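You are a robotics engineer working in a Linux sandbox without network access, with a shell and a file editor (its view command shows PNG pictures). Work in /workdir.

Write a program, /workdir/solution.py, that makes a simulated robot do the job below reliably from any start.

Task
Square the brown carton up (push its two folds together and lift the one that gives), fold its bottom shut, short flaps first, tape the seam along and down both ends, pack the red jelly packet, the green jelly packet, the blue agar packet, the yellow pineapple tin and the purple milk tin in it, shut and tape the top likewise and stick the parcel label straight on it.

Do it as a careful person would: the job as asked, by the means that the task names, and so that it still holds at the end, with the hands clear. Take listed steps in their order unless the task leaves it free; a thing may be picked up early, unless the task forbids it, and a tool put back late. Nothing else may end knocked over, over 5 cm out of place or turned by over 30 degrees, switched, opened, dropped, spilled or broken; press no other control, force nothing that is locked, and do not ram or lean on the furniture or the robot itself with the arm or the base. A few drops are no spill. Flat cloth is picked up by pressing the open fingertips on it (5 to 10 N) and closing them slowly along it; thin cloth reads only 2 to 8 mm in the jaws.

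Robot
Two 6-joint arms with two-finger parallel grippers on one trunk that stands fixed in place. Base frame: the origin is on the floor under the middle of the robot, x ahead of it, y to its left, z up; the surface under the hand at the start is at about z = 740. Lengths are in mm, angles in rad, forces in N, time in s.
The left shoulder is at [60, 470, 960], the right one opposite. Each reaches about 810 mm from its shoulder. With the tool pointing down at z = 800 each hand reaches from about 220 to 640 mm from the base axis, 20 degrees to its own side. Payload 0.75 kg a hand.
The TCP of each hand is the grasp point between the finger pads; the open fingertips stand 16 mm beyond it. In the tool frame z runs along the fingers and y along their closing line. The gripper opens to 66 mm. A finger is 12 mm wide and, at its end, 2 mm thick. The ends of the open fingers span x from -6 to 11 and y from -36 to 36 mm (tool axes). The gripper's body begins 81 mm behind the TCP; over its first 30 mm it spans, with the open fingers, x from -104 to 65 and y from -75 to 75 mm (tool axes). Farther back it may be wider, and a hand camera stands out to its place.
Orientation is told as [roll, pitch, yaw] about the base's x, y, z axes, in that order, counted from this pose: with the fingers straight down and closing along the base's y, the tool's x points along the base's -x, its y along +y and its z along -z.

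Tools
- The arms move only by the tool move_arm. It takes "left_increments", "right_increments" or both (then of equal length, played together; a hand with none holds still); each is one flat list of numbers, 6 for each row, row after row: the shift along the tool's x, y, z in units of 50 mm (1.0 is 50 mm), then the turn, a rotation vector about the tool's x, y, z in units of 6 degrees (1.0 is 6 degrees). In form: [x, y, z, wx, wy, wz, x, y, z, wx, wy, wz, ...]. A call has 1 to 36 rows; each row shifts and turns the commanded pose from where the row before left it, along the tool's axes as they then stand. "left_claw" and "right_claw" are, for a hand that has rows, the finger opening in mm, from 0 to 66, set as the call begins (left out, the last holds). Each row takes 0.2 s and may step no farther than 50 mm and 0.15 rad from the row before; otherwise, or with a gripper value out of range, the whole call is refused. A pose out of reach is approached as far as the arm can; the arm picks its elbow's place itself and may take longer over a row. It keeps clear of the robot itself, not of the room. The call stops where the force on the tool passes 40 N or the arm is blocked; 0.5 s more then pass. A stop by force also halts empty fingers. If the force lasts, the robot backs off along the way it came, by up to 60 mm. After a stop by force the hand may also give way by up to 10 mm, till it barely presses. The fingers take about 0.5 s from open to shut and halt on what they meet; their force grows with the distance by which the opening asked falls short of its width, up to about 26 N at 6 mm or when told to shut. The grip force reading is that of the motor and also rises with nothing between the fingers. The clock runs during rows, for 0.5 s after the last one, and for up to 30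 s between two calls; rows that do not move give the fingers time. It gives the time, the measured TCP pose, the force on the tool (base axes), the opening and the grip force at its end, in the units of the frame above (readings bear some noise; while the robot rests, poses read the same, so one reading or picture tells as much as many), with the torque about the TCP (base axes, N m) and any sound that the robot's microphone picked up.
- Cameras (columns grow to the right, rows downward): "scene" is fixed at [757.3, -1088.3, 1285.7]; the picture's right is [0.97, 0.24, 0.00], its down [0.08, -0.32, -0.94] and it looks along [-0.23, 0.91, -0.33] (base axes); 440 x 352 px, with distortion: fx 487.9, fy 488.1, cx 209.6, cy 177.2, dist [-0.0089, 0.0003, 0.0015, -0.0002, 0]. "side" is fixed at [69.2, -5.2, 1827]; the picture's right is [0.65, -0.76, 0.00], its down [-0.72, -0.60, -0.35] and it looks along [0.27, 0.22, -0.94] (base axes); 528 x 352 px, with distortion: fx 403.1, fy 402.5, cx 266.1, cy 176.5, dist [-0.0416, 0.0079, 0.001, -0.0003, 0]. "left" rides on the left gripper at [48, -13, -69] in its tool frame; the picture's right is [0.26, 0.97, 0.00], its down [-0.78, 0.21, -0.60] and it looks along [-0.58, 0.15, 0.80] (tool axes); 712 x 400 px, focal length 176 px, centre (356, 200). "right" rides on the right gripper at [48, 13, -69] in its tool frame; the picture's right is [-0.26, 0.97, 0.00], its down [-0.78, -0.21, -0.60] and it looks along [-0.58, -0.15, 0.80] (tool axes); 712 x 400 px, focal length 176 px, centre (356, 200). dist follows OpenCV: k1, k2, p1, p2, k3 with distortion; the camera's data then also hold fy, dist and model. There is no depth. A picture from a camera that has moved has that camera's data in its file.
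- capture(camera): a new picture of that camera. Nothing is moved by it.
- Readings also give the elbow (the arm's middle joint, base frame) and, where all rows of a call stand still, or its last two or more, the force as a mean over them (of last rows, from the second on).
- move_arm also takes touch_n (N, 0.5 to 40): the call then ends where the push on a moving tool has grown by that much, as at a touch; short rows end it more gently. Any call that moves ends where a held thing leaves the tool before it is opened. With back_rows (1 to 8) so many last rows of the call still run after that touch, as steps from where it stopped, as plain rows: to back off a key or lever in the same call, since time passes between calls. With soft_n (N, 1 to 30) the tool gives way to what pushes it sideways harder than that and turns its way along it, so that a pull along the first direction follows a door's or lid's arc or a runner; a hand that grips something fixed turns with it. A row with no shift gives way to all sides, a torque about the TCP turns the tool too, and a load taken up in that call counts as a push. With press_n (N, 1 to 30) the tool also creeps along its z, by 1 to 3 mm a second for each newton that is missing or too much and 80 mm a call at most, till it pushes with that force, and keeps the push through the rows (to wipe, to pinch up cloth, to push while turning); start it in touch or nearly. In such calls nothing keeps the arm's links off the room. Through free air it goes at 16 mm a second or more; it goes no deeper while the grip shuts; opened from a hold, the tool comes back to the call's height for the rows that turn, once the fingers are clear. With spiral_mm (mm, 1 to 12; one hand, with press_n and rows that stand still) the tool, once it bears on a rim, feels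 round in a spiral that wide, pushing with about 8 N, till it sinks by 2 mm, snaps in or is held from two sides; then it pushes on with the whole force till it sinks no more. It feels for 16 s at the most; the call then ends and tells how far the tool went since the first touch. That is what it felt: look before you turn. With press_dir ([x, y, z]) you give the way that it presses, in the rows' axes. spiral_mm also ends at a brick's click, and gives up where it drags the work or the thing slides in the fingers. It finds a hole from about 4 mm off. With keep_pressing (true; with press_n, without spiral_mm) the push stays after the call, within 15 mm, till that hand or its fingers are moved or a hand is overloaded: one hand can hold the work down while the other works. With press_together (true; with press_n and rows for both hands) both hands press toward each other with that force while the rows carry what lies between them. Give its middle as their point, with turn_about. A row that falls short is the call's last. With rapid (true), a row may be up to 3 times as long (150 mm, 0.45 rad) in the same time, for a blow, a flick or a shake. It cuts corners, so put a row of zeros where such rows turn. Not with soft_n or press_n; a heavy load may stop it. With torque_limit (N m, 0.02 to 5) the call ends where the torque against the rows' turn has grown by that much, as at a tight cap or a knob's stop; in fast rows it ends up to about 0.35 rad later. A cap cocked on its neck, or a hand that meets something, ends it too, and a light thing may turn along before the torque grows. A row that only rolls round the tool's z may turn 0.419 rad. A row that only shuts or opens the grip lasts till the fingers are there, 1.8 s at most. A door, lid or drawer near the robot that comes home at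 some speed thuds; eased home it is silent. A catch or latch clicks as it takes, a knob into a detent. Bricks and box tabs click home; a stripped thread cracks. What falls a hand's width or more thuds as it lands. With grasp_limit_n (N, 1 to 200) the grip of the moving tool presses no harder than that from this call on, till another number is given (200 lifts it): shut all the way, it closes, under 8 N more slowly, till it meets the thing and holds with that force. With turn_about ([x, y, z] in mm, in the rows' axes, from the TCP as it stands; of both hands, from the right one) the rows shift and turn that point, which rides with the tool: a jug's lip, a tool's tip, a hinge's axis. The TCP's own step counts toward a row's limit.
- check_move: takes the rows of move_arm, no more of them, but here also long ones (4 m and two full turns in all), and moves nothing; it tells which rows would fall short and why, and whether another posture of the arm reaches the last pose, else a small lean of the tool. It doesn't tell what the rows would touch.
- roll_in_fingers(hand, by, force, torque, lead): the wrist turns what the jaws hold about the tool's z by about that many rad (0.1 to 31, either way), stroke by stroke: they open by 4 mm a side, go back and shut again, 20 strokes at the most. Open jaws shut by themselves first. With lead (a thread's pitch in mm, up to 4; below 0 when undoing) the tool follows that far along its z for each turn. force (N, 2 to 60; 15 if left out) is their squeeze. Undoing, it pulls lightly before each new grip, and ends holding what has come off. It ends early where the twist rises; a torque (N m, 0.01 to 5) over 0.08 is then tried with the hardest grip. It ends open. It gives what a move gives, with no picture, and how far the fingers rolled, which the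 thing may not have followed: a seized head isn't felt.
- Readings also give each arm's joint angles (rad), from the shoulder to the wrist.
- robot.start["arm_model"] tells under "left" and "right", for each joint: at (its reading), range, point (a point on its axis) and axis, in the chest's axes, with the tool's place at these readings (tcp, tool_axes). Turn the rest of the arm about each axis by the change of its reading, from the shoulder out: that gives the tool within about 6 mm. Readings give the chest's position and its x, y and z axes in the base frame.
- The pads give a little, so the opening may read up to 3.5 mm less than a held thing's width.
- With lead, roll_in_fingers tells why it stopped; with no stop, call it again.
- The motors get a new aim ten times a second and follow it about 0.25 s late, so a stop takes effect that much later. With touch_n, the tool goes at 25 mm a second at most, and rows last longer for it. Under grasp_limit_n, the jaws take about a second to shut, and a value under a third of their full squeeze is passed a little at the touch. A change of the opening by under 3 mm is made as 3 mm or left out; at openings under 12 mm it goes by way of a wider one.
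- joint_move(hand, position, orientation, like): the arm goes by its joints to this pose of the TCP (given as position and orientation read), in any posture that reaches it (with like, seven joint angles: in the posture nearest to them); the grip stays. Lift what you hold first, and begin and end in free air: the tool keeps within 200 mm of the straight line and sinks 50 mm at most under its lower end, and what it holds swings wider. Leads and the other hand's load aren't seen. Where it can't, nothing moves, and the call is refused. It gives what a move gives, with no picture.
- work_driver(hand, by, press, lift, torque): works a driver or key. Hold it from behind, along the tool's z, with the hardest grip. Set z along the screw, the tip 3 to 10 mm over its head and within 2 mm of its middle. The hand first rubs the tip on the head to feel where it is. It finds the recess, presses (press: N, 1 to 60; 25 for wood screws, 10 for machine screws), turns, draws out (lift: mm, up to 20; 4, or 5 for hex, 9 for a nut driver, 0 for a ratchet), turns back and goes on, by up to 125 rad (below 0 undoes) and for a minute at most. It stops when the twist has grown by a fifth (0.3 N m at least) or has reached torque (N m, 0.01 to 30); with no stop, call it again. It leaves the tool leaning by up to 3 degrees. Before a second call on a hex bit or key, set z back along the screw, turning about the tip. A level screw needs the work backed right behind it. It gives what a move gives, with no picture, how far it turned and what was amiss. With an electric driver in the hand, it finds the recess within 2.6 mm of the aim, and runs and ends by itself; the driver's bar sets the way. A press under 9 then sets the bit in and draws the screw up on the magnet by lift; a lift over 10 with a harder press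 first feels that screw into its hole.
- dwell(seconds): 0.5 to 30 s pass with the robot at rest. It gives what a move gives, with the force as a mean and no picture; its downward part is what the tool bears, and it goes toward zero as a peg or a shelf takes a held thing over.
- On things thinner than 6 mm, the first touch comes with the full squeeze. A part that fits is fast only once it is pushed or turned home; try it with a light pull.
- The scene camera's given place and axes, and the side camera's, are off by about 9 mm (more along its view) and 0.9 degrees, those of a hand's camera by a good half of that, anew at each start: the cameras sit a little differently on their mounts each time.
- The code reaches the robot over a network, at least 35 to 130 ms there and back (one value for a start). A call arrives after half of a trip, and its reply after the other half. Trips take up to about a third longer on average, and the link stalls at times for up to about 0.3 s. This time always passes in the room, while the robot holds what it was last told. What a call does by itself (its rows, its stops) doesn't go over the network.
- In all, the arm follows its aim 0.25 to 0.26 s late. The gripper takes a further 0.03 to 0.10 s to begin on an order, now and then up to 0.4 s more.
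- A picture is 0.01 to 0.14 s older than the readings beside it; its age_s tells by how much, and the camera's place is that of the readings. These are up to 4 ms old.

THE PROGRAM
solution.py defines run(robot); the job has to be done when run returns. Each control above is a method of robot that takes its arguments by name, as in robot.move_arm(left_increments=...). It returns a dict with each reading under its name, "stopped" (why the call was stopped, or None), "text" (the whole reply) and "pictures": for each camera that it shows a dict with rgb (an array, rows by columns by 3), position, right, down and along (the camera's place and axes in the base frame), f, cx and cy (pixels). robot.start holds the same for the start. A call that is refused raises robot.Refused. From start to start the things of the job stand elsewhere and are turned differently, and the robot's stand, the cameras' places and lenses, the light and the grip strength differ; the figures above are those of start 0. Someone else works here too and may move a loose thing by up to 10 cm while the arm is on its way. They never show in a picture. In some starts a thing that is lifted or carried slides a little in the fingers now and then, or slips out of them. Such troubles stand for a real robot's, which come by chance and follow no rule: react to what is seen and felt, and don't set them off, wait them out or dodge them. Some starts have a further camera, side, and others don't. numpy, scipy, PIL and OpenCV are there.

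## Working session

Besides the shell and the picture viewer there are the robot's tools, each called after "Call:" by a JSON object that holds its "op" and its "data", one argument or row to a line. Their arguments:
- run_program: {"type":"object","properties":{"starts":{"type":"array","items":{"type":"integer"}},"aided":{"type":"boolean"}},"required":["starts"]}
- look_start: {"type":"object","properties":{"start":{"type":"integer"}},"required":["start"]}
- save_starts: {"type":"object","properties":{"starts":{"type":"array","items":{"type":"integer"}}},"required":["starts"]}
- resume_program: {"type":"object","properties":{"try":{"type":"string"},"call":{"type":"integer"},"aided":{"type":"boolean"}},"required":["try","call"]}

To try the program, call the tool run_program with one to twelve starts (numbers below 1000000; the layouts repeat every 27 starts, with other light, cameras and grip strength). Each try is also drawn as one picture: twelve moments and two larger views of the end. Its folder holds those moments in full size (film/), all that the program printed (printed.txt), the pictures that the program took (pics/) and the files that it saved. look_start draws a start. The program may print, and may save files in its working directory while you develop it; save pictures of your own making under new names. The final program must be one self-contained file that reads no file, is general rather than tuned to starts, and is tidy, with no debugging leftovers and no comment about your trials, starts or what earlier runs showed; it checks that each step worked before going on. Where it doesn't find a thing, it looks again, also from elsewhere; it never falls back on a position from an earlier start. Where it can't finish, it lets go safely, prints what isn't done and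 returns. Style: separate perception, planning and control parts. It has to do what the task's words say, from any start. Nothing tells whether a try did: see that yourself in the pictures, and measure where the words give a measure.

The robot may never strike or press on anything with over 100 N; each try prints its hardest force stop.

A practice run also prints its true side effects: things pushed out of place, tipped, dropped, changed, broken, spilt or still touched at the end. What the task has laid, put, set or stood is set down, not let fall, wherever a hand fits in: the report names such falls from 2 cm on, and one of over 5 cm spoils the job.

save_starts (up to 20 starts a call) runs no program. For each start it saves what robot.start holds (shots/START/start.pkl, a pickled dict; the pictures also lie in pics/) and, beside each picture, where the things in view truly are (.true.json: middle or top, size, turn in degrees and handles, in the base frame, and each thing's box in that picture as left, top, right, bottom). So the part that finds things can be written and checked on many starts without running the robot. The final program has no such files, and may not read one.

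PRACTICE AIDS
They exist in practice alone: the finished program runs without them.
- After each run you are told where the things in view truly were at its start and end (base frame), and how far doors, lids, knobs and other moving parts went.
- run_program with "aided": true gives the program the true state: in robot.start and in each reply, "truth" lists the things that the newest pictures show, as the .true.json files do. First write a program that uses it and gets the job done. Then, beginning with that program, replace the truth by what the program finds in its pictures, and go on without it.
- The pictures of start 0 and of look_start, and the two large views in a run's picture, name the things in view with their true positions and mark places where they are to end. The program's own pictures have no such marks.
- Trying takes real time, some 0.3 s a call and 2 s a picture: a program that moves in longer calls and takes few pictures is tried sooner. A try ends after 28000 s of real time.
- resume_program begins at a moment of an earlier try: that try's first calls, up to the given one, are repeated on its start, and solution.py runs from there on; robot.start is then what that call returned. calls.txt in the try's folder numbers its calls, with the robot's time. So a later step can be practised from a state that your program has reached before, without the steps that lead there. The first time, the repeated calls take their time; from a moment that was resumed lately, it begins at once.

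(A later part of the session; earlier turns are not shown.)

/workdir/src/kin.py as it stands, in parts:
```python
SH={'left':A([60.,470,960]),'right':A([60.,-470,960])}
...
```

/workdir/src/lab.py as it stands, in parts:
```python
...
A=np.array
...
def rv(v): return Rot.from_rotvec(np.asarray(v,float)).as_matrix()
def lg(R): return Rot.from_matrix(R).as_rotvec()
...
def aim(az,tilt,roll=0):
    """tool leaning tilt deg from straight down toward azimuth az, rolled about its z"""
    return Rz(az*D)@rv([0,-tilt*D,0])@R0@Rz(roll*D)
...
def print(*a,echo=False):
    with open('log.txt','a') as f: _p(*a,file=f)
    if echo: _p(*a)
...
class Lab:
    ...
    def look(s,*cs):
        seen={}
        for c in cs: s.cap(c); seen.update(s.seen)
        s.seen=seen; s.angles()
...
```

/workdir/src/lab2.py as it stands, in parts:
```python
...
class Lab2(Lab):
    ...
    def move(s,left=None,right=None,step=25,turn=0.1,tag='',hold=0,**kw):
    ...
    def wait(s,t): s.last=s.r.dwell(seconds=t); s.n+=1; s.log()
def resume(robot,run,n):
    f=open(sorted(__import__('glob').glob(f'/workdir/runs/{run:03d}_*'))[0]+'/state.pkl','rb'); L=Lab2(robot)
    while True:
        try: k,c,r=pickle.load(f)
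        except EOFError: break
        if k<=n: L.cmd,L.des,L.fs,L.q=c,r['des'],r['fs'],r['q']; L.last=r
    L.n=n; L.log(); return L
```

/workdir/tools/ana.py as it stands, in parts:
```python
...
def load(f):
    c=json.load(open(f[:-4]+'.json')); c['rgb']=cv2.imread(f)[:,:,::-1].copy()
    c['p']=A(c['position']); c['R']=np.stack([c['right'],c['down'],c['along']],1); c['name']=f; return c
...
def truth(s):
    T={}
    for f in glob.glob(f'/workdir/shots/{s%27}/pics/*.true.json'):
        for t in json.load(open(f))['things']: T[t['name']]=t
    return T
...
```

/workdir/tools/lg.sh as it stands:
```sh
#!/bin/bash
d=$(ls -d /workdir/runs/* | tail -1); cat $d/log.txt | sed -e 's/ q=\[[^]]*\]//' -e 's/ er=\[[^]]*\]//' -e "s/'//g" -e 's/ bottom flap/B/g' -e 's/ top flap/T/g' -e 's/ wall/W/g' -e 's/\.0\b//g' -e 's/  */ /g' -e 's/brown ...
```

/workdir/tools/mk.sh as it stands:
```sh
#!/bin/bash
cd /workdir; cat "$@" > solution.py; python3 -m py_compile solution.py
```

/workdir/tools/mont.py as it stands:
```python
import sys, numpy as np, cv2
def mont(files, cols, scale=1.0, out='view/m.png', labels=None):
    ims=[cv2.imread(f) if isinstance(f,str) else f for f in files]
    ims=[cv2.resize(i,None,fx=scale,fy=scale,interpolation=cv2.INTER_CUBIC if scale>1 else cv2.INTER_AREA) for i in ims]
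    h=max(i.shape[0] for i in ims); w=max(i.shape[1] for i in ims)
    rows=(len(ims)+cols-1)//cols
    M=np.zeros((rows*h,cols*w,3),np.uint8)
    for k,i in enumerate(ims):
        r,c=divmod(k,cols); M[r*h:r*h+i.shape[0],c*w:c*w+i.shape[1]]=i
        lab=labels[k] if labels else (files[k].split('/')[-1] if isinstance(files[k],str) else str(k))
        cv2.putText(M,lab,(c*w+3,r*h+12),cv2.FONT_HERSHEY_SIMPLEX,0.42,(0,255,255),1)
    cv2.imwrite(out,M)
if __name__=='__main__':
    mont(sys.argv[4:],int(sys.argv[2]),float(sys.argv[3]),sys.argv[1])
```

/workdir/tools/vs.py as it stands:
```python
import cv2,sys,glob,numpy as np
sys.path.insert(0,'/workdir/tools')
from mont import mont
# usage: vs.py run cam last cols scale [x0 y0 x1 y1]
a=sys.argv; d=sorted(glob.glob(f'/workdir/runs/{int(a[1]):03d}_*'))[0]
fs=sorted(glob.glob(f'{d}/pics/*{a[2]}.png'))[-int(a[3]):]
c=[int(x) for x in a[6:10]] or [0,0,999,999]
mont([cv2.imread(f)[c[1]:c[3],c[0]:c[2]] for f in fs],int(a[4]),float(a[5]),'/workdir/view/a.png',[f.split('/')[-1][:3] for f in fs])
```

View /workdir/view/a.png

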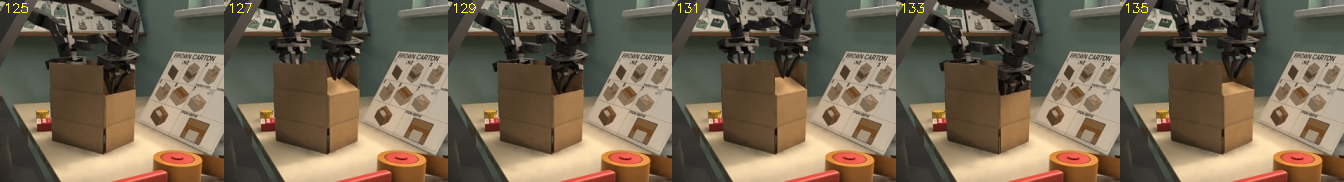

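```bash
cd /workdir; cat > exp/f4.py <<'E'
Z=A([0,0,1.])
def box(yaw): U=A([np.cos(yaw*D),np.sin(yaw*D),0]); return U,np.cross(Z,U)
def path(P): return {h:[p[h] for p in P] for h in SH}
def run(robot):
    L=resume(robot,25,87); yaw=-59; U,V=box(yaw); C=A([413,1,0.])
    def ft(u,z,tilt):
        o={}
        for h,s in (('left',1),('right',-1)):
            R=aim(yaw+90-90*s,tilt); o[h]=(C-s*u*U+z*Z-R@A([11,0,16]),R)
        return o
    L.move(**path([ft(90,975,28),ft(85,935,28)]),left_claw=20,right_claw=20)
    for u,z,w in ((88,878,10),(88,878,30),(88,878,30),(88,878,0),(88,878,0)):
        L.move(**path([ft(85,895,28),ft(u,z,28)]),step=8,tag=f'{u},{z}'); L.look('scene')
        if w: L.wait(w); L.look('scene')
        L.move(**ft(85,935,28),step=12,tag='up'); L.look('scene')
    L.wait(20); L.look('scene')
    L.move(**ft(110,1005,25))
    def tip(u,v,z,az,tilt): R=aim(az,tilt); return (C+u*U+v*V+z*Z-R@A([0,0,16]),R)
    lt=lambda v,z,t=30:tip(0,v,z,-115,t)
    rt=lambda v,z,t=35:tip(0,v,z,31,t)
    L.move(left=[tip(-50,110,1005,-100,25),lt(105,960)],right=[tip(70,-110,1005,60,30),rt(-110,960)],left_claw=40,right_claw=50); L.look('scene')
    for ph in (10,20,30,45):
        r=52; v=76.5-r*np.sin(ph*D)+7*np.cos(ph*D); z=906+r*np.cos(ph*D)+7*np.sin(ph*D)
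        L.move(left=lt(v+12,z),right=rt(-v,z),step=8,tag=str(ph)); L.look('scene')
E
tools/mk.sh src/lab.py src/kin.py src/lab2.py exp/f4.py
```

```text
(no output)
```

Call:
{"op": "resume_program", "data": {
  "try": "025_start7",
  "call": 87,
  "aided": true
}}

```text
start 7: the program ran to its end; ended at 224 s after 40 calls; force stops 0; side effects: pc carton back bottom is still touched; pc carton front bottom is still touched; picture: runs/028_start7/film.png
truly, at the start (base frame, mm): brown carton middle [440.0, -13.0, 742.0], turned -96.0 degrees; red jelly packet middle [299.0, 198.0, 755.0], turned -99.0 degrees; brown carton inside top [401.0, -9.0, 818.0], turned -96.0 degrees; green jelly packet middle [414.0, 221.0, 755.0], turned -92.0 degrees; blue agar packet middle [407.0, 323.0, 752.0], turned -88.0 degrees; yellow pineapple tin middle [320.0, 332.0, 758.0], turned -97.0 degrees; purple milk tin middle [369.0, -496.0, 757.0], turned -90.0 degrees; parcel label middle [583.0, 287.0, 815.0], turned -105.0 degrees; brown carton back bottom flap middle [341.0, -153.0, 751.0], turned to 0.0 degrees (shut 90.0, open 0.0); brown carton front bottom flap middle [357.0, -4.0, 742.0], turned to 0.0 degrees (shut 90.0, open 0.0); brown carton left bottom flap middle [364.0, 26.0, 748.0], turned to 0.0 degrees (shut 90.0, open 0.0); brown carton back wall middle [425.0, -162.0, 751.0], turned to 178.0 degrees (shut 90.0, open 0.0); brown carton right bottom flap middle [342.0, -183.0, 744.0], turned to -0.0 degrees (shut 90.0, open 0.0); brown carton left wall middle [444.0, 17.0, 748.0], turned to 2.0 degrees (shut 90.0, open 0.0); brown carton right wall middle [421.0, -192.0, 744.0], turned to 2.0 degrees (shut 90.0, open 0.0); brown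 carton back top flap middle [508.0, -171.0, 751.0], turned to 0.0 degrees (shut 90.0, open 0.0)
truly, at the end (base frame, mm): brown carton middle [367.0, -33.0, 862.0], turned -56.0 degrees; red jelly packet middle [299.0, 198.0, 755.0], turned -99.0 degrees; brown carton inside top [431.0, 10.0, 901.0], turned -56.0 degrees; green jelly packet middle [414.0, 221.0, 755.0], turned -92.0 degrees; blue agar packet middle [407.0, 323.0, 752.0], turned -88.0 degrees; yellow pineapple tin middle [320.0, 332.0, 758.0], turned -97.0 degrees; purple milk tin middle [369.0, -496.0, 757.0], turned -90.0 degrees; parcel label middle [583.0, 287.0, 815.0], turned -105.0 degrees; brown carton front bottom flap middle [369.0, -31.0, 945.0], turned to 3.8 degrees (shut 90.0, open 0.0); brown carton back bottom flap middle [488.0, 52.0, 944.0], turned to 9.3 degrees (shut 90.0, open 0.0); brown carton left bottom flap middle [392.0, 69.0, 906.0], turned to 84.7 degrees (shut 90.0, open 0.0); brown carton back wall middle [493.0, 55.0, 861.0], turned to 88.9 degrees (shut 90.0, open 0.0); brown carton right bottom flap middle [470.0, -49.0, 919.0], turned to 65.7 degrees (shut 90.0, open 0.0); brown carton left wall middle [370.0, 100.0, 861.0], turned to 91.1 degrees (shut 90.0, open 0.0); brown carton front top flap middle [367.0, -33.0, 778.0], turned to 0.5 degrees (shut 90.0, open 0.0); brown carton right wall middle [490.0, -77.0, 861.0], turned to 91.1 degrees (shut 90.0, open 0.0)
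truly, parts that move: brown carton back bottom flap turns from 90 (shut) to 0 (open) degrees: 0 at the start, 0 to 9.3 on the way, 9.3 at the end; brown carton front bottom flap turns from 90 (shut) to 0 (open) degrees: 0 at the start, -1.5 to 6.8 on the way, 3.8 at the end; brown carton left bottom flap turns from 90 (shut) to 0 (open) degrees: 0 at the start, 0 to 140.1 on the way, 84.7 at the end; brown carton back wall turns from 90 (shut) to 0 (open) degrees: 178 at the start, 88.7 to 178 on the way, 88.9 at the end; brown carton right bottom flap turns from 90 (shut) to 0 (open) degrees: -0 at the start, -0 to 123.1 on the way, 65.7 at the end; brown carton left wall turns from 90 (shut) to 0 (open) degrees: 2 at the start, 2 to 91.3 on the way, 91.1 at the end; brown carton right wall turns from 90 (shut) to 0 (open) degrees: 2 at the start, 2 to 91.3 on the way, 91.1 at the end; brown carton back top flap turns from 90 (shut) to 0 (open) degrees: 0 at the start, 0 to 0.8 on the way, 0.8 at the end
```

```bash
cd /workdir; tools/lg.sh | grep -v ' up ' | sed 's/ \[(C.*//'
```

```text
#88 l p=[370 72 954] e=[-0.8 -0.5 -0.2] F=[ 1 -1 4] g=19/0 
#88 r p=[454 -70 957] e=[-1.8 0.3 2.9] F=[12 8 1] g=20/0 
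#89 88,878 l p=[370 71 904] e=[ 1.3 -3.8 6.5] F=[ 2 -5 7] g=19/0 
#89 88,878 r p=[455 -66 919] e=[-2. 6.5 21.5] F=[ 4 2 22] g=20/1 
 {leftB: 129.9, rightB: 101.4, rightW: 91.3}
 {leftB: 135.6, rightB: 101.4, rightW: 91.3}
 {frontB: -1, leftB: 81.3, rightB: 61.6, rightW: 91.3}
#95 88,878 l p=[369 71 902] e=[ 0.6 -3.4 4.6] F=[ 2 -3 7] g=19/0 
#95 88,878 r p=[456 -66 918] e=[-0.9 6.4 21. ] F=[ 5 3 22] g=20/1 
 {leftB: 133.3, rightB: 103, rightW: 91.2}
 {leftB: 140.1, rightB: 102.9, rightW: 91}
 {frontB: -1, leftB: 84.8, rightB: 61.6, rightW: 91}
#101 88,878 l p=[368 71 902] e=[-0.3 -3.6 4.2] F=[ 2 -3 6] g=19/0 
#101 88,878 r p=[456 -66 918] e=[-1.5 6.7 20.8] F=[ 3 0 19] g=20/0 
 {frontB: -1, leftB: 134.1, rightB: 102.9, rightW: 91}
 {leftB: 139.8, rightB: 102.9, rightW: 90.8}
 {leftB: 84.9, rightB: 61.6, rightW: 90.8}
#107 88,878 l p=[369 71 901] e=[ 0.3 -3.5 3.9] F=[ 2 -3 6] g=19/0 
#107 88,878 r p=[455 -66 918] e=[-2.3 7. 20.6] F=[ 5 3 20] g=20/1 
 {leftB: 134.1, rightB: 103.1, rightW: 90.7}
 {leftB: 84.9, rightB: 61.6, rightW: 90.7}
#111 88,878 l p=[369 71 901] e=[ 0.3 -3.8 3.7] F=[ 2 -3 6] g=19/0 
#111 88,878 r p=[451 -64 904] e=[-5.8 8.9 6.9] F=[0 2 5] g=20/0 
 {frontB: -1.5, leftB: 133.4, rightB: 123.1, rightW: 90.7}
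 {frontB: -1.5, leftB: 84.9, rightB: 65.5, rightW: 90.7}
 {frontB: -1.5, leftB: 84.9, rightB: 65.5, rightW: 90.7}
#117 l p=[ 357 92 1023] e=[-0.7 -0.3 -1.2] F=[ 0 -1 -5] g=19/0 
#117 r p=[ 466 -89 1025] e=[-2.2 1.7 1.1] F=[-12 -9 -4] g=20/0 
 !! ik left [506.4 62.3 973.9] None
 !! [left hand out of reach, approached as far as the arm can: row 17 (row 17: the arm is stretched; short by 9 mm and 0.017 rad)]
#118 l p=[503 68 970] e=[-3.4 5.8 -4.3] F=[-7 5 -1] g=40/0 
#118 r p=[309 -58 974] e=[-2. 2.7 1.1] F=[-2 -6 -2] g=50/0 
 {frontB: -1.5, leftB: 84.9, rightB: 65.5, rightW: 90.7}
#120 10 l p=[494 55 991] e=[ 3.7 2.5 18.3] F=[-4 4 -3] g=40/0 
#120 10 r p=[337 -39 972] e=[-4.2 3. 0.8] F=[-4 -7 0] g=50/0 
 {backB: 2.1, frontB: 2.4, leftB: 84.8, rightB: 65.4, rightW: 88}
#122 20 l p=[493 56 985] e=[10. 7.7 14. ] F=[20 -9 3] g=40/0 
#122 20 r p=[341 -33 971] e=[-8. 4.6 0.7] F=[-6 -9 0] g=50/0 
 {backB: 5.5, frontB: 6.7, leftB: 84.7, rightB: 65.5, rightW: 89.6}
#124 30 l p=[494 60 985] e=[19.3 16.2 16.9] F=[22 -7 6] g=39/0 
#124 30 r p=[343 -27 967] e=[-13.8 5.8 -0.8] F=[-11 -11 0] g=50/0 
 {backB: 6, frontB: 6.8, leftB: 84.7, rightB: 65.5, rightW: 89.7}
#126 45 l p=[499 66 985] e=[33.6 29. 23.3] F=[24 -4 7] g=38/0 
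#126 45 r p=[345 -17 958] e=[-21.7 9.5 -2.8] F=[-15 -15 0] g=50/0 
 {backB: 9.1, frontB: 3.9, leftB: 84.7, rightB: 65.7, rightW: 91.1}
```

```bash
cd /workdir; cat > exp/f5.py <<'E'
Z=A([0,0,1.])
def box(yaw): U=A([np.cos(yaw*D),np.sin(yaw*D),0]); return U,np.cross(Z,U)
def path(P): return {h:[p[h] for p in P] for h in SH}
def run(robot):
    L=resume(robot,24,66)
    def hands(C,yaw,a,t0=60,back=0,half=107):
        U,V=box(yaw); R=aim(yaw+90,t0-a); G=C+rv(-a*D*U)@(-102*V)
        return {h:(G-s*half*U-back*R[:,2],R) for h,s in (('left',1),('right',-1))}
    C1=A([392,-5,861.]); C2=A([388,-8,861.]); yaw=-48
    L.move(**path([hands(C1+Z*8,-85,90,110),hands(C2+Z*8,yaw,90,115),hands(C2-Z*2,yaw,90,115)]),step=10)
    L.move(**hands(C2,yaw,90,115),left_claw=30,right_claw=30,hold=4)
    L.move(**hands(C2+Z*45,yaw,90,115)); L.look('scene')
    C=A([*L.truth['brown carton inside']['top'][:2],0]); yaw=L.truth['brown carton']['yaw']; U,V=box(yaw); print(C,yaw)
    def ft(u,z,tilt):
        o={}
        for h,s,e in (('left',1,0),('right',-1,-10)):
            R=aim(yaw+90-90*s,tilt); o[h]=(C-s*(u+e)*U+z*Z-R@A([11,0,16]),R)
        return o
    L.move(**path([ft(142,1000,25),ft(142,955,25)]),left_claw=20,right_claw=20)
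    L.move(**path([ft(120,955,25),ft(95,948,25),ft(78,932,25),ft(70,908,25)]),step=10); L.look('scene')
    L.move(**path([ft(74,885,22),ft(84,870,20),ft(92,864,20)]),step=8); L.look('scene')
    L.wait(15); L.look('scene')
    L.move(**path([ft(80,900,22),ft(90,950,25),ft(110,1005,25)]),step=15); L.look('scene')
    def tip(u,v,z,az,tilt): R=aim(az,tilt); return (C+u*U+v*V+z*Z-R@A([0,0,16]),R)
    lt=lambda v,z,t=35:tip(0,v,z,-115,t)
    rt=lambda v,z,t=35:tip(0,v,z,yaw+90,t)
    L.move(left=[tip(-50,110,1005,-100,30),lt(108,960)],right=[tip(70,-110,1005,60,30),rt(-110,960)],left_claw=40,right_claw=50); L.look('scene')
    for ph in (10,25,45):
        r=52; v=76.5-r*np.sin(ph*D)+7*np.cos(ph*D); z=906+r*np.cos(ph*D)+7*np.sin(ph*D)
        L.move(left=lt(v+10,z),right=rt(-v,z),step=8,tag=str(ph)); L.look('scene')
E
tools/mk.sh src/lab.py src/kin.py src/lab2.py exp/f5.py
```

```text
(no output)
```

Call:
{"op": "resume_program", "data": {
  "try": "024_start7",
  "call": 66,
  "aided": true
}}

```text
start 7: the program ran to its end; ended at 117 s after 21 calls; force stops 0; side effects: pc carton back bottom is still touched; pc carton right bottom is still touched; pc carton front bottom is still touched; picture: runs/029_start7/film.png
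truly, at the start (base frame, mm): brown carton middle [440.0, -13.0, 742.0], turned -96.0 degrees; red jelly packet middle [299.0, 198.0, 755.0], turned -99.0 degrees; brown carton inside top [401.0, -9.0, 818.0], turned -96.0 degrees; green jelly packet middle [414.0, 221.0, 755.0], turned -92.0 degrees; blue agar packet middle [407.0, 323.0, 752.0], turned -88.0 degrees; yellow pineapple tin middle [320.0, 332.0, 758.0], turned -97.0 degrees; purple milk tin middle [369.0, -496.0, 757.0], turned -90.0 degrees; parcel label middle [583.0, 287.0, 815.0], turned -105.0 degrees; brown carton back bottom flap middle [341.0, -153.0, 751.0], turned to 0.0 degrees (shut 90.0, open 0.0); brown carton front bottom flap middle [357.0, -4.0, 742.0], turned to 0.0 degrees (shut 90.0, open 0.0); brown carton left bottom flap middle [364.0, 26.0, 748.0], turned to 0.0 degrees (shut 90.0, open 0.0); brown carton back wall middle [425.0, -162.0, 751.0], turned to 178.0 degrees (shut 90.0, open 0.0); brown carton right bottom flap middle [342.0, -183.0, 744.0], turned to -0.0 degrees (shut 90.0, open 0.0); brown carton left wall middle [444.0, 17.0, 748.0], turned to 2.0 degrees (shut 90.0, open 0.0); brown carton right wall middle [421.0, -192.0, 744.0], turned to 2.0 degrees (shut 90.0, open 0.0); brown carton back top flap middle [508.0, -171.0, 751.0], turned to 0.0 degrees (shut 90.0, open 0.0)
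truly, at the end (base frame, mm): brown carton middle [269.0, 77.0, 861.0], turned -47.0 degrees; red jelly packet middle [293.0, 214.0, 755.0], turned -99.0 degrees; brown carton inside top [325.0, 130.0, 901.0], turned -47.0 degrees; green jelly packet middle [414.0, 221.0, 755.0], turned -92.0 degrees; blue agar packet middle [407.0, 323.0, 752.0], turned -88.0 degrees; yellow pineapple tin middle [320.0, 332.0, 758.0], turned -97.0 degrees; purple milk tin middle [369.0, -496.0, 757.0], turned -90.0 degrees; parcel label middle [583.0, 287.0, 815.0], turned -105.0 degrees; brown carton back bottom flap middle [422.0, 73.0, 945.0], turned to -0.1 degrees (shut 90.0, open 0.0); brown carton right bottom flap middle [418.0, -1.0, 941.0], turned to 2.8 degrees (shut 90.0, open 0.0); brown carton back wall middle [422.0, 73.0, 861.0], turned to 136.1 degrees (shut 90.0, open 0.0); brown carton right wall middle [418.0, -3.0, 861.0], turned to 43.9 degrees (shut 90.0, open 0.0); brown carton front bottom flap middle [271.0, 79.0, 945.0], turned to 2.7 degrees (shut 90.0, open 0.0); brown carton left bottom flap middle [274.0, 153.0, 941.0], turned to -0.0 degrees (shut 90.0, open 0.0); brown carton right top flap middle [417.0, -3.0, 782.0], turned to -0.0 degrees (shut 90.0, open 0.0); brown carton back top flap middle [422.0, 73.0, 778.0], turned to -0.0 degrees (shut 90.0, open 0.0)
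truly, parts that move: brown carton back bottom flap turns from 90 (shut) to 0 (open) degrees: 0 at the start, -0.1 to 1.3 on the way, -0.1 at the end; brown carton front bottom flap turns from 90 (shut) to 0 (open) degrees: 0 at the start, 0 to 3.6 on the way, 2.7 at the end; brown carton left bottom flap turns from 90 (shut) to 0 (open) degrees: 0 at the start, -1 to 3 on the way, -0 at the end; brown carton back wall turns from 90 (shut) to 0 (open) degrees: 178 at the start, 88.5 to 178 on the way, 136.1 at the end; brown carton right bottom flap turns from 90 (shut) to 0 (open) degrees: -0 at the start, -0.3 to 4.5 on the way, 2.8 at the end; brown carton left wall turns from 90 (shut) to 0 (open) degrees: 2 at the start, 2 to 91.5 on the way, 86.7 at the end; brown carton right wall turns from 90 (shut) to 0 (open) degrees: 2 at the start, 2 to 91.5 on the way, 43.9 at the end; brown carton back top flap turns from 90 (shut) to 0 (open) degrees: 0 at the start, 0 to 0.7 on the way, -0 at the end
```

```bash
cd /workdir; tools/lg.sh;  python3 tools/vs.py 29 scene 6 6 0.7 60 0 380 260
```

```text
#67 l p=[318 72 965] e=[1.2 0.7 3.6] F=[0 0 8] g=3/12 
#67 r p=[460 -88 966] e=[ 0.7 -0.8 4.8] F=[1 0 4] g=3/11 
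#68 l p=[317 72 960] e=[ 1. 0.9 -3.1] F=[-2 2 -2] g=30/0 
#68 r p=[459 -88 964] e=[-0.8 -0.6 0.5] F=[-1 -3 -2] g=30/0 
#69 l p=[ 317 73 1007] e=[ 0.4 1.3 -1.2] F=[ 0 -1 -4] g=30/0 
#69 r p=[ 459 -88 1012] e=[-0.7 -0.8 3.7] F=[ 1 1 -4] g=30/0 
 {rightB: 1.2, rightW: 90.2} [(C, [345, -47, 861], -48, 90)]
[402. 5. 0.] -48
 !! ik right [ 484.6 -90.3 1017.8] None
 !! [right hand out of reach, approached as far as the arm can: row 15 (row 15: the arm is stretched; short by 3 mm and 0.087 rad)]
#71 l p=[ 310 106 1017] e=[ 0.5 -2.2 43.1] F=[ 4 -9 2] g=19/0 
#71 r p=[ 482 -90 1015] e=[-6.1 1.1 40.9] F=[-1 1 1] g=20/0 
 !! ik right [478.6 -83.5 998.7] None
#72 l p=[361 54 983] e=[ 3.7 -0.1 55.7] F=[ 1 -1 4] g=19/0 
#72 r p=[441 -40 934] e=[ 1.2 -2.4 7.1] F=[15 13 1] g=20/0 
 {rightB: 4.5, rightW: 88.2} [(C, [305, 0, 861], -47, 90)]
#74 l p=[349 69 936] e=[ 5.3 -0.5 53. ] F=[ 6 -8 -1] g=19/0 
#74 r p=[454 -54 886] e=[ 0.1 -1.4 3.4] F=[-2 -2 2] g=20/0 
 {rightB: 4.5, rightW: 88.2} [(C, [305, 0, 861], -47, 90)]
 {rightB: 4.5, rightW: 88.2} [(C, [305, 0, 861], -47, 90)]
 !! ik right [456.7 -55.8 982.9] None
 !! [right hand out of reach, approached as far as the arm can: row 8 (row 8: the arm is stretched; short by 4 mm and 0.017 rad)]
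#78 l p=[ 344 73 1034] e=[ 13. -11. 9.8] F=[ 0 -1 -4] g=19/0 
#78 r p=[454 -55 976] e=[-12.5 12. -48.5] F=[-5 -3 0] g=20/0 
 {rightB: 4.5, rightW: 88.2} [(C, [305, 0, 861], -47, 90)]
#80 l p=[498 88 986] e=[12. 2.9 13. ] F=[-14 8 -4] g=40/0 
#80 r p=[312 -75 980] e=[-1.3 -0.1 6.9] F=[ 1 -2 2] g=50/0 
 {frontT: 1.3, rightB: 4.5, rightW: 88.2} [(C, [305, 0, 861], -47, 90)]
#82 10 l p=[483 72 985] e=[14.4 1.9 13.8] F=[ 9 -6 0] g=40/0 
#82 10 r p=[339 -50 980] e=[-0.9 0.4 8.5] F=[-4 -7 -2] g=50/0 
 {frontT: 1.3, rightB: 4.5, rightW: 86.7} [(C, [307, 2, 861], -45, 90)]
#84 25 l p=[484 71 984] e=[25.3 10.7 14.9] F=[18 -8 2] g=40/0 
#84 25 r p=[346 -41 977] e=[-3.5 1. 8.2] F=[-5 -7 0] g=50/0 
 {backB: 1.1, frontB: 3.6, rightB: 4.1, rightW: 69.4} [(C, [282, 45, 861], -48, 90)]
#86 45 l p=[470 56 976] e=[23. 6. 14.9] F=[16 -9 1] g=40/0 
#86 45 r p=[358 -28 972] e=[-4.4 3.4 10.8] F=[-4 -7 1] g=50/1 
 {frontB: 2.7, rightB: 2.8, rightW: 44} [(C, [269, 77, 861], -46, 90)]
```

View /workdir/view/a.png

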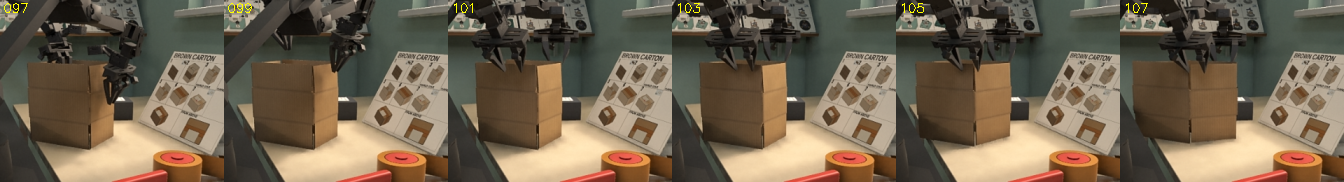

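```bash
cd /workdir; cat exp/cal.py; cat tools/pnp.py; ls runs/006_start7 runs/006_start7/pics | tr '\n' ' ' | cut -c1-900; echo; python3 - <<'E'
import json
d=json.load(open('shots/7/pics/000_right.true.json')); print(d.keys()); print({k:v for k,v in d.items() if k!='things'}); print(d['things'][:3])
print(open('shots/7/pics/000_right.json').read())
import pickle
s=pickle.load(open('shots/7/start.pkl','rb')); print(s.keys()); print(s['pictures']['right'].keys())
E
```

```text
def run(robot):
    L=Lab(robot); rng=np.random.default_rng(1)
    t=L.truth['brown carton inside']; yaw=t['yaw']; U=A([np.cos(yaw*D),np.sin(yaw*D),0]); V=np.cross([0,0,1],U)
    C=A(t['top'][:2]+[745.])+40*V+75*U
    park={'left':(300,560,1020),'right':(300,-560,1020)}
    for h in park: L.jm(h,park[h],aim(0,10))
    for h in park:
        k=0
        while k<26:
            tgt=C+rng.normal(0,25,3)*[1,1,0]
            az=np.arctan2(*(C-SH[h])[[1,0]])/D+rng.uniform(-70,70); R=aim(az,rng.uniform(0,80),rng.uniform(-180,180) if k%2 else rng.uniform(-50,50))
            p=tgt-rng.uniform(130,300)*unit(R@A([0.05,rng.uniform(-.2,.2),1.]))
            q=ik(h,p,R)
            if margin(q)<.15 or p[2]<850 or p[0]>560 or p[0]<230 or q[4]<.15: continue
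            body=[p+R@A([x,y,-81]) for x in(-110,65) for y in(-75,75)]+[fk(h,q)[3]-[0,0,50]]
            if min(b[2] for b in body)<870 or max(b[0] for b in body)>640: continue
            d=rng.normal(0,8,3); w=rv(rng.normal(0,.04,3))
            if L.jm(h,p+d+[0,0,15],w@R,like=uncanon(h,q)) is None: continue
            L.move(**{h:(p,R)}); L.cap(h); k+=1
        L.jm(h,park[h],aim(0,10))
exec(open('/workdir/tools/ana.py').read())
OUT=[((-101,-117,7.5),(41,-117,12.3)),((49,-121,12.6),(251,-121,12.6)),((253.5,-118,10),(253.5,-48,10)),((257,-42,10),(257,42,10)),((253.5,48,10),(253.5,118,10)),((251,121,12.6),(49,121,12.6)),((41,117,12.3),(-101,117,7.5)),((-103,114,6),(-103,48,6)),((-107,42,5),(-107,-42,5)),((-103,-48,6),(-103,-114,6))]
def samples(O,R):
    X=[];Tn=[]
    for a,b in OUT:
        a=A(a,float);b=A(b,float);n=int(np.linalg.norm(b-a)/6)+1
        for t in np.linspace(0,1,n): X.append(O+R@(a+(b-a)*t)); Tn.append(R@unit(b-a))
    return A(X),A(Tn)
def fit(c,X,Tn,p,R):
    I=c['rgb'].astype(float)+4; s=np.log(I[...,0]/I[...,2]); dark=I.max(2)<62
    dark=cv2.dilate(cv2.morphologyEx(dark.astype(np.uint8),cv2.MORPH_OPEN,np.ones((7,7),np.uint8)),np.ones((7,7),np.uint8))
    lum=np.log(I[...,1]); F=gaussian_filter(s,1.0); Lm=gaussian_filter(lum,.7)
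    x=np.zeros(6)
    for N in (30,22,14,8,5,4,3):
        P=p+x[:3];Q=rv(x[3:]/300)@R
        u=proj(c,X,P,Q); t=proj(c,X+Tn,P,Q)-u; t/=np.linalg.norm(t,axis=1)[:,None]+1e-9; nr=np.stack([-t[:,1],t[:,0]],1)
        ts=np.arange(-N-2,N+2.1,.5); pts=u[:,None]+nr[:,None]*ts[None,:,None]
        g=lambda im,o=1: map_coordinates(im,[pts[...,1],pts[...,0]],order=o,mode='constant',cval=np.nan)
        f=g(F); dk=g(dark.astype(float),0); l=g(Lm)
        if N>5: gr=f[:,:-8]-f[:,8:]
        else: gr=(f[:,2:-6]-f[:,6:-2])*.3+np.abs(l[:,3:-5]-l[:,5:-3])*(l[:,3:-5]>l[:,5:-3])*0+ (f[:,:-8]-f[:,8:])*.3
        gr=np.where((dk[:,:-8]+dk[:,8:]==0)&np.isfinite(gr),gr,0)
        k=gr.argmax(1); w=gr.max(1); ok=(w>(.08 if N>5 else .05))&(((X-P)@Q)[:,2]>20)&(k>0)&(k<gr.shape[1]-1)
        tg=u+nr*ts[4:-4][k][:,None]
        def res(x): return np.r_[((proj(c,X[ok],p+x[:3],rv(x[3:]/300)@R)-tg[ok])*nr[ok]).sum(1),x[:3]/(4 if N>8 else 40),x[3:]/30]
        r=least_squares(res,x,loss='cauchy',f_scale=max(N/5,.8)); x=r.x
    J=r.jac; return p+x[:3],rv(x[3:]/300)@R,ok.sum(),np.median(np.abs(r.fun)),J.T@J
if __name__=='__main__':
  for s in (1,7):
    d=rundir(6,s); O,R=carton_frame(truth(s)); X,Tn=samples(O,R); S=states(d); ims=[]; out=[]
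    caps=[S[i] for i in range(1,len(S)) if S[i][2]['time']==S[i-1][2]['time']]
    fs=[f for f in sorted(glob.glob(d+'/pics/*.png')) if '000_' not in f]
    for f,(n,cmd,r) in zip(fs,caps):
        c=load(f); h=f[:-4].split('_')[-1]; p,Q,k,e,H=fit(c,X,Tn,c['p'],c['R'])
        T=from_rpy(r[h+'_orientation']); q=canon(h,r[h+'_joint angles'])
        out.append(dict(h=h,q=q,p0=c['p'],R0=c['R'],p=p,R=Q,H=H,k=k,e=e,T=T,tcp=A(r[h+'_position']),f=f))
        if s==1: print(h[0],k,round(e,2),'dp',p-c['p'],'dR',lg(Q@c['R'].T)/D,'tool',T.T@lg(Q@c['R'].T)/D,q)
        im=c['rgb'][:,:,::-1].copy()
        for u in proj(c,X): cv2.circle(im,tuple(np.round(np.clip(u,-9,999)).astype(int).tolist()),1,(0,0,255),-1)
        for u in proj(c,X,p,Q): cv2.circle(im,tuple(np.round(np.clip(u,-9,999)).astype(int).tolist()),1,(0,255,0),-1)
        ims.append(im)
    pickle.dump(out,open(f'/tmp/pnp{s}.pkl','wb'))
    if s==1: mont(ims[::6],3,.7,'/workdir/view/a.png')
runs/006_start7: calls.txt film film.png pics printed.txt solution.py state.pkl  runs/006_start7/pics: 000_left.json 000_left.png 000_right.json 000_right.png 000_scene.json 000_scene.png 000_side.json 000_side.png 006_left.json 006_left.png 009_left.json 009_left.png 013_left.json 013_left.png 017_left.json 017_left.png 020_left.json 020_left.png 024_left.json 024_left.png 027_left.json 027_left.png 031_left.json 031_left.png 035_left.json 035_left.png 038_left.json 038_left.png 042_left.json 042_left.png 045_left.json 045_left.png 049_left.json 049_left.png 052_left.json 052_left.png 056_left.json 056_left.png 060_left.json 060_left.png 063_left.json 063_left.png 067_left.json 067_left.png 070_left.json 070_left.png 074_left.json 074_left.png 077_left.json 077_left.png 081_left.json 081_left.png 084_left.json 084_left.png 088_left.json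 088_left.png 092_left.json 092_left.png 095_left.j

dict_keys(['time_s', 'things'])
{'time_s': 0.0}
[{'name': 'brown carton', 'centre': [440.0, -13.0, 742.0], 'size': [210.0, 91.0, 4.0], 'yaw': -96.0, 'tilt': 0, 'foot_top_z': [740.0, 743.0]}, {'name': 'red jelly packet', 'centre': [299.0, 198.0, 755.0], 'size': [75.0, 50.0, 30.0], 'yaw': -99.0, 'tilt': 0, 'foot_top_z': [740.0, 770.0], 'box': [520, 0, 619, 36]}, {'name': 'brown carton inside', 'top': [401.0, -9.0, 818.0], 'size': [198.0, 138.0], 'yaw': -96.0}]
{"position": [297.0, -61.5, 1050.1], "right": [0.2524, 0.9675, -0.0142], "down": [0.7816, -0.1952, 0.5926], "along": [0.5706, -0.1607, -0.8054], "f": 175.8, "cx": 356.0, "cy": 200.0, "age_s": 0.026}
dict_keys(['stopped', 'text', 'time', 'left_position', 'left_orientation', 'left_force', 'left_wrist_torque', 'left_finger_gap', 'left_finger_force', 'left_joint angles', 'left_elbow', 'right_position', 'right_orientation', 'right_force', 'right_wrist_torque', 'right_finger_gap', 'right_finger_force', 'right_joint angles', 'right_elbow', 'chest position', 'chest axes', 'pictures', 'arm_model'])
dict_keys(['position', 'right', 'down', 'along', 'f', 'cx', 'cy', 'age_s', 'rgb'])
```

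```bash
cd /workdir; ls /tmp/pnp*.pkl || python3 tools/pnp.py >/dev/null; python3 - <<'E'
import pickle,numpy as np
np.set_printoptions(precision=1,suppress=True,linewidth=200)
exec(open('/workdir/src/lab.py').read())
for s in (7,):
    o=pickle.load(open(f'/tmp/pnp{s}.pkl','rb'))
    for r in o:
        if r['k']>50 and r['e']<.6:
            dR=r['R']@r['R0'].T; tip=r['tcp']; t2=r['p']+dR@(tip-r['p0'])
            print(r['h'][0],r['k'],round(r['e'],2),'dcam',r['p']-r['p0'],'dR',lg(dR)/D,'dtcp',t2-tip,np.round(r['q'],1))
E
python3 - <<'E'
import pickle
s=pickle.load(open('/workdir/shots/7/start.pkl','rb')); print(s['arm_model']['right'])
E
```

```text
/tmp/pnp1.pkl
/tmp/pnp7.pkl
l 114 0.01 dcam [-1.4  4.6 -2.4] dR [-1.1  0.   0.6] dtcp [-0.7  4.3 -1.2] [-1.   0.6  1.2  0.1  0.8  0.4]
l 87 0.02 dcam [ 1.9  9.  -2.7] dR [-0.6 -0.2  0.2] dtcp [ 2.   8.6 -2.7] [-1.1  0.6  1.5  0.8  0.6 -2.7]
l 127 0.07 dcam [ 6.6 -4.4  2.2] dR [0.5 0.7 1.4] dtcp [ 5.7 -2.3  1.5] [-1.5  0.7  1.3  1.   1.2 -2.3]
l 151 0.04 dcam [ 1.   1.4 -1.6] dR [-1.  -0.1  0.9] dtcp [ 2.1  2.2 -0.4] [-0.8  0.3  2.1 -1.9  0.3  1.9]
l 141 0.14 dcam [ 8.8 -6.8  9. ] dR [0.8 1.6 1.7] dtcp [ 7.4 -4.   7. ] [-1.4  0.3  1.6  0.8  1.  -2.1]
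l 126 0.1 dcam [9.2 6.  7.3] dR [-0.2  2.   0.1] dtcp [7.4 5.9 4.9] [-1.2  0.7  1.2  0.7  0.8 -2.3]
l 107 0.15 dcam [ 3.6 -1.5  1.5] dR [0.3 0.5 0.8] dtcp [ 2.9 -0.3  0.9] [-1.1  0.8  1.1  0.3  1.  -1.4]
l 94 0.02 dcam [ 6.6  8.7 -1.2] dR [-1.   1.7  0.4] dtcp [4.6 7.1 0.4] [-1.   0.7  1.1 -0.2  1.   2.7]
l 153 0.01 dcam [ 0.6  2.4 -2.6] dR [-0.6 -0.2  1.1] dtcp [ 1.6  3.4 -1.8] [-1.   0.4  1.8  0.7  0.2 -0.8]
l 67 0.38 dcam [ 98.6   1.  -79.3] dR [ 3.1 27.6 -0.4] dtcp [ 80.2   3.1 -73.5] [-0.7  0.9  0.7 -0.4  1.3  1.3]
l 108 0.03 dcam [ 1.1 10.3 -2.6] dR [-1.7  0.6  0.2] dtcp [ 0.9  9.  -0.6] [-0.9  0.7  1.  -0.1  1.1  0.9]
l 127 0.02 dcam [5.1 7.4 0.2] dR [-0.8  1.3  0.5] dtcp [3.3 6.1 0.7] [-0.9  0.8  1.1 -0.2  0.8 -2.9]
l 146 0.07 dcam [ 0.8  5.8 -3.3] dR [-1.5  0.4  0.4] dtcp [ 1.1  5.  -1.5] [-0.7  0.5  1.4 -0.5  1.   0.9]
l 159 0.41 dcam [10.4  3.4  5.6] dR [0.1 1.3 0.3] dtcp [9.8 3.9 3.8] [-1.4  0.3  1.6  0.8  0.9 -1.9]
l 145 0.35 dcam [8.  2.5 3.6] dR [0.1 1.1 0.3] dtcp [7.  3.  2.4] [-1.3  0.6  1.4  0.5  1.  -1.8]
l 140 0.03 dcam [ 2.5  8.  -3.9] dR [-1.3  0.2  0.1] dtcp [ 2.4  7.1 -2.9] [-1.1  0.5  1.3  0.3  1.  -0. ]
l 166 0.02 dcam [ 4.3  0.1 -2. ] dR [-0.5 -0.1  1.5] dtcp [ 5.3  2.1 -1.6] [-1.4  0.3  2.1  1.6  0.7 -2.1]
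l 86 0.02 dcam [ 3.1  3.7 -0. ] dR [-0.1  0.3 -0.1] dtcp [ 2.8  3.6 -0.1] [-0.9  0.9  0.8 -0.2  1.3 -1.9]
l 133 0.36 dcam [11.9  1.7  4.6] dR [-0.1  1.7  0.3] dtcp [10.8  2.   2.4] [-1.2  0.6  1.1  0.5  1.3 -1.2]
l 125 0.07 dcam [11.2  1.8 -4.2] dR [-0.8  2.  -0.3] dtcp [ 8.6  1.  -2.6] [-0.5  0.2  2.1 -1.2  0.6 -2. ]
l 155 0.04 dcam [ 1.3  0.8 -0.7] dR [-0.3  0.1  1.2] dtcp [ 2.1  2.2 -0.6] [-1.2  0.4  1.8  0.7  0.4 -1.1]
l 127 0.04 dcam [ 1.4  6.4 -2.6] dR [-1.   1.1  0.2] dtcp [ 0.4  5.2 -1.2] [-0.6  0.9  0.9 -0.6  1.2 -2.9]
l 146 0.03 dcam [ 1.8  2.7 -2.4] dR [-0.8 -0.1  1.3] dtcp [ 3.2  3.7 -1.4] [-1.2  0.4  1.9  1.4  0.2 -1.4]
l 145 0.03 dcam [ 6.5  8.5 -3.5] dR [-1.3  1.7  0.1] dtcp [ 4.7  6.9 -1.3] [-0.8  0.5  1.2 -0.2  1.2  2.5]
l 185 0.05 dcam [ 3.4 -1.3  1.5] dR [0.1 0.5 0.6] dtcp [ 3.2 -0.4  0.8] [-1.4  0.8  0.7  0.6  1.5 -1. ]
l 91 0.04 dcam [-0.8  3.9 -2.5] dR [-0.4 -0.6  0.2] dtcp [-0.   3.4 -2.3] [-0.7  0.5  1.5 -0.4  0.8 -1.6]
r 109 0.44 dcam [  7.3  -9.  -28.8] dR [ 4.6 -0.9  2.5] dtcp [  4.8  -8.3 -23.9] [ 0.4  0.5  1.5  0.6  1.2 -2.3]
r 125 0.42 dcam [-10.6  22.6  -2.7] dR [-1.  -2.8  0.3] dtcp [-7.3 21.6 -1.6] [ 0.8  0.7  0.8  0.   1.7 -0.3]
r 102 0.01 dcam [-0.5  4.3  2.1] dR [0.3 0.  2.5] dtcp [-0.3  8.   2.1] [ 1.2  0.5  1.7 -0.9  1.   1.4]
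r 105 0.08 dcam [ 3.9 10.9  0.5] dR [ 0.4 -0.6  0.8] dtcp [ 4.2 12.1  1.2] [ 0.8  0.7  1.1 -0.   1.3 -0. ]
r 114 0.01 dcam [-3.5  3.4  2.7] dR [-0.1 -0.3  2.4] dtcp [-3.1  6.8  3.1] [ 1.2  0.4  1.8 -1.   0.9  1.9]
r 109 0.5 dcam [104.7 -64.9  76.5] dR [ 1.3 28.4 -0.5] dtcp [ 97.  -64.5  73.8] [ 0.5 -0.2  2.8  2.2  0.4  2.6]
r 90 0.02 dcam [0.3 2.3 2.7] dR [ 0.4 -1.9  1.4] dtcp [1.3 4.3 5.1] [0.7 0.2 2.  0.  0.5 0.5]
r 123 0.04 dcam [-6.6 21.9 -1. ] dR [-0.6 -1.9  0.8] dtcp [-5.4 21.3 -1.6] [ 0.7  0.3  1.3  0.1  1.4 -1.1]
r 127 0.01 dcam [-1.3 12.3  3.2] dR [-0.4 -1.2  1.2] dtcp [-1.8 11.7  2.4] [ 0.5  0.3  1.6  0.4  1.1 -1.7]
r 146 0.21 dcam [-1.5  1.2  1.6] dR [ 0.3 -0.6  1.6] dtcp [-2.1  0.6  1.5] [ 0.7  0.1  1.7  0.1  1.1 -2.2]
r 120 0.01 dcam [-3.2  3.7  3.2] dR [ 0.3 -0.6  2.2] dtcp [-3.1  6.9  4. ] [ 1.1  0.2  2.1 -0.9  0.6  1.6]
r 153 0.41 dcam [3.1 6.9 7.4] dR [ 0.3 -0.9  0.5] dtcp [3.  7.4 8.5] [ 0.8 -0.2  2.4  0.2  0.4 -0.5]
r 133 0.02 dcam [1.5 4.1 3.3] dR [ 0.  -0.5  1.8] dtcp [3.2 6.  3.8] [ 1.1  0.5  1.5 -0.5  1.   2. ]
r 112 0.03 dcam [24.1 17.3 26.4] dR [-0.2  4.6  0.7] dtcp [20.4 17.8 22. ] [ 1.  -0.   2.  -0.4  0.8 -0. ]
r 146 0.05 dcam [0.5 2.8 2.8] dR [0.  0.3 2.2] dtcp [0.2 6.  2.4] [ 1.4  0.4  2.  -1.1  0.9  1.9]
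r 123 0.02 dcam [-4.1  5.5  2. ] dR [-1.3 -1.7  0.1] dtcp [-3.6  5.   0.9] [ 0.6 -0.1  2.4  1.2  0.3 -2.2]
r 103 0.55 dcam [-108.6  -57.1  -14.3] dR [  1.8 -30.1   4.5] dtcp [-113.   -55.8   -3.7] [ 0.1  0.5  1.7  1.   1.2 -1.9]
r 107 0.04 dcam [0.5 4.4 2.8] dR [ 0.6 -0.9  1.9] dtcp [0.8 7.4 4. ] [ 1.   0.3  1.9 -0.5  0.7  1. ]
r 129 0.07 dcam [7.1 5.6 3.1] dR [ 0.3 -0.6  0.7] dtcp [7.4 6.6 3.8] [0.7 0.2 1.7 0.1 0.9 0.1]
r 123 0.01 dcam [-4.  -3.6  0.8] dR [ 0.2 -1.6  0.8] dtcp [-1.7 -3.9 -0.4] [0.6 0.5 1.3 0.3 1.3 2.6]
r 89 0.04 dcam [-5.9 15.3  1.9] dR [-0.1 -1.8  0.6] dtcp [-5.7 15.7  3.1] [ 0.9  0.3  2.  -0.2  0.2 -0.3]
r 132 0.01 dcam [ 5.1 22.9  1.9] dR [-1.1 -0.3  1.8] dtcp [ 3.2 21.1  0.5] [ 0.4  0.5  1.   0.5  1.6 -1.8]
r 125 0.01 dcam [-0.6  7.8 -0.5] dR [ 0.8 -1.1  1.5] dtcp [-0.9  9.5  0.8] [ 0.8  0.2  1.6 -0.1  1.1 -0.6]
r 117 0.08 dcam [3.4 6.6 7.8] dR [0.6 0.9 2.2] dtcp [1.4 9.5 7.1] [ 1.4  0.2  1.7 -0.7  1.1  0.6]
r 100 0.02 dcam [-3.1 11.9 -0.3] dR [ 0.4 -1.3  0.8] dtcp [-2.4 12.5  0.4] [ 0.8  0.5  1.4  0.1  1.1 -0.8]
r 84 0.04 dcam [-1.8 10.5  0.7] dR [ 0.3 -0.8  1.6] dtcp [-2.5 10.7  0.9] [ 0.8  0.8  0.9  0.1  1.4 -1.1]
{'at': [0.94736, 0.47508, 0.0, 1.16256, 0.00017, 1.51948, 0.94283], 'range': [[-3.05433, 3.05433], [-1.81514, 1.22173], [0.0, 0.0], [0.03491, 3.10669], [-3.05433, 3.05433], [-1.8326, 2.19911], [-3.05433, 3.05433]], 'point': [[60.0, -470.0, -48.1], [60.0, -470.0, 0.0], [60.0, -470.0, 0.0], [171.0, -315.6, 239.5], [287.5, -153.6, 226.2], [345.8, -72.6, 219.5], [344.8, -73.9, 114.8]], 'axis': [[0.0, 0.0, 1.0], [-0.8119, 0.5838, 0.0], [0.0, 0.0, 0.0], [-0.8119, 0.5838, 0.0], [0.5825, 0.8101, -0.0668], [-0.8119, 0.5838, 0.0002], [-0.0093, -0.0126, -0.9999]], 'slides': [False, False, False, False, False, False, False], 'tcp': [344.0, -75.1, 19.8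], 'tool_axes': [[-1.0, -0.0038, 0.0085], [-0.0039, 0.9999, -0.0125], [-0.0085, -0.0126, -0.9999]]}
```

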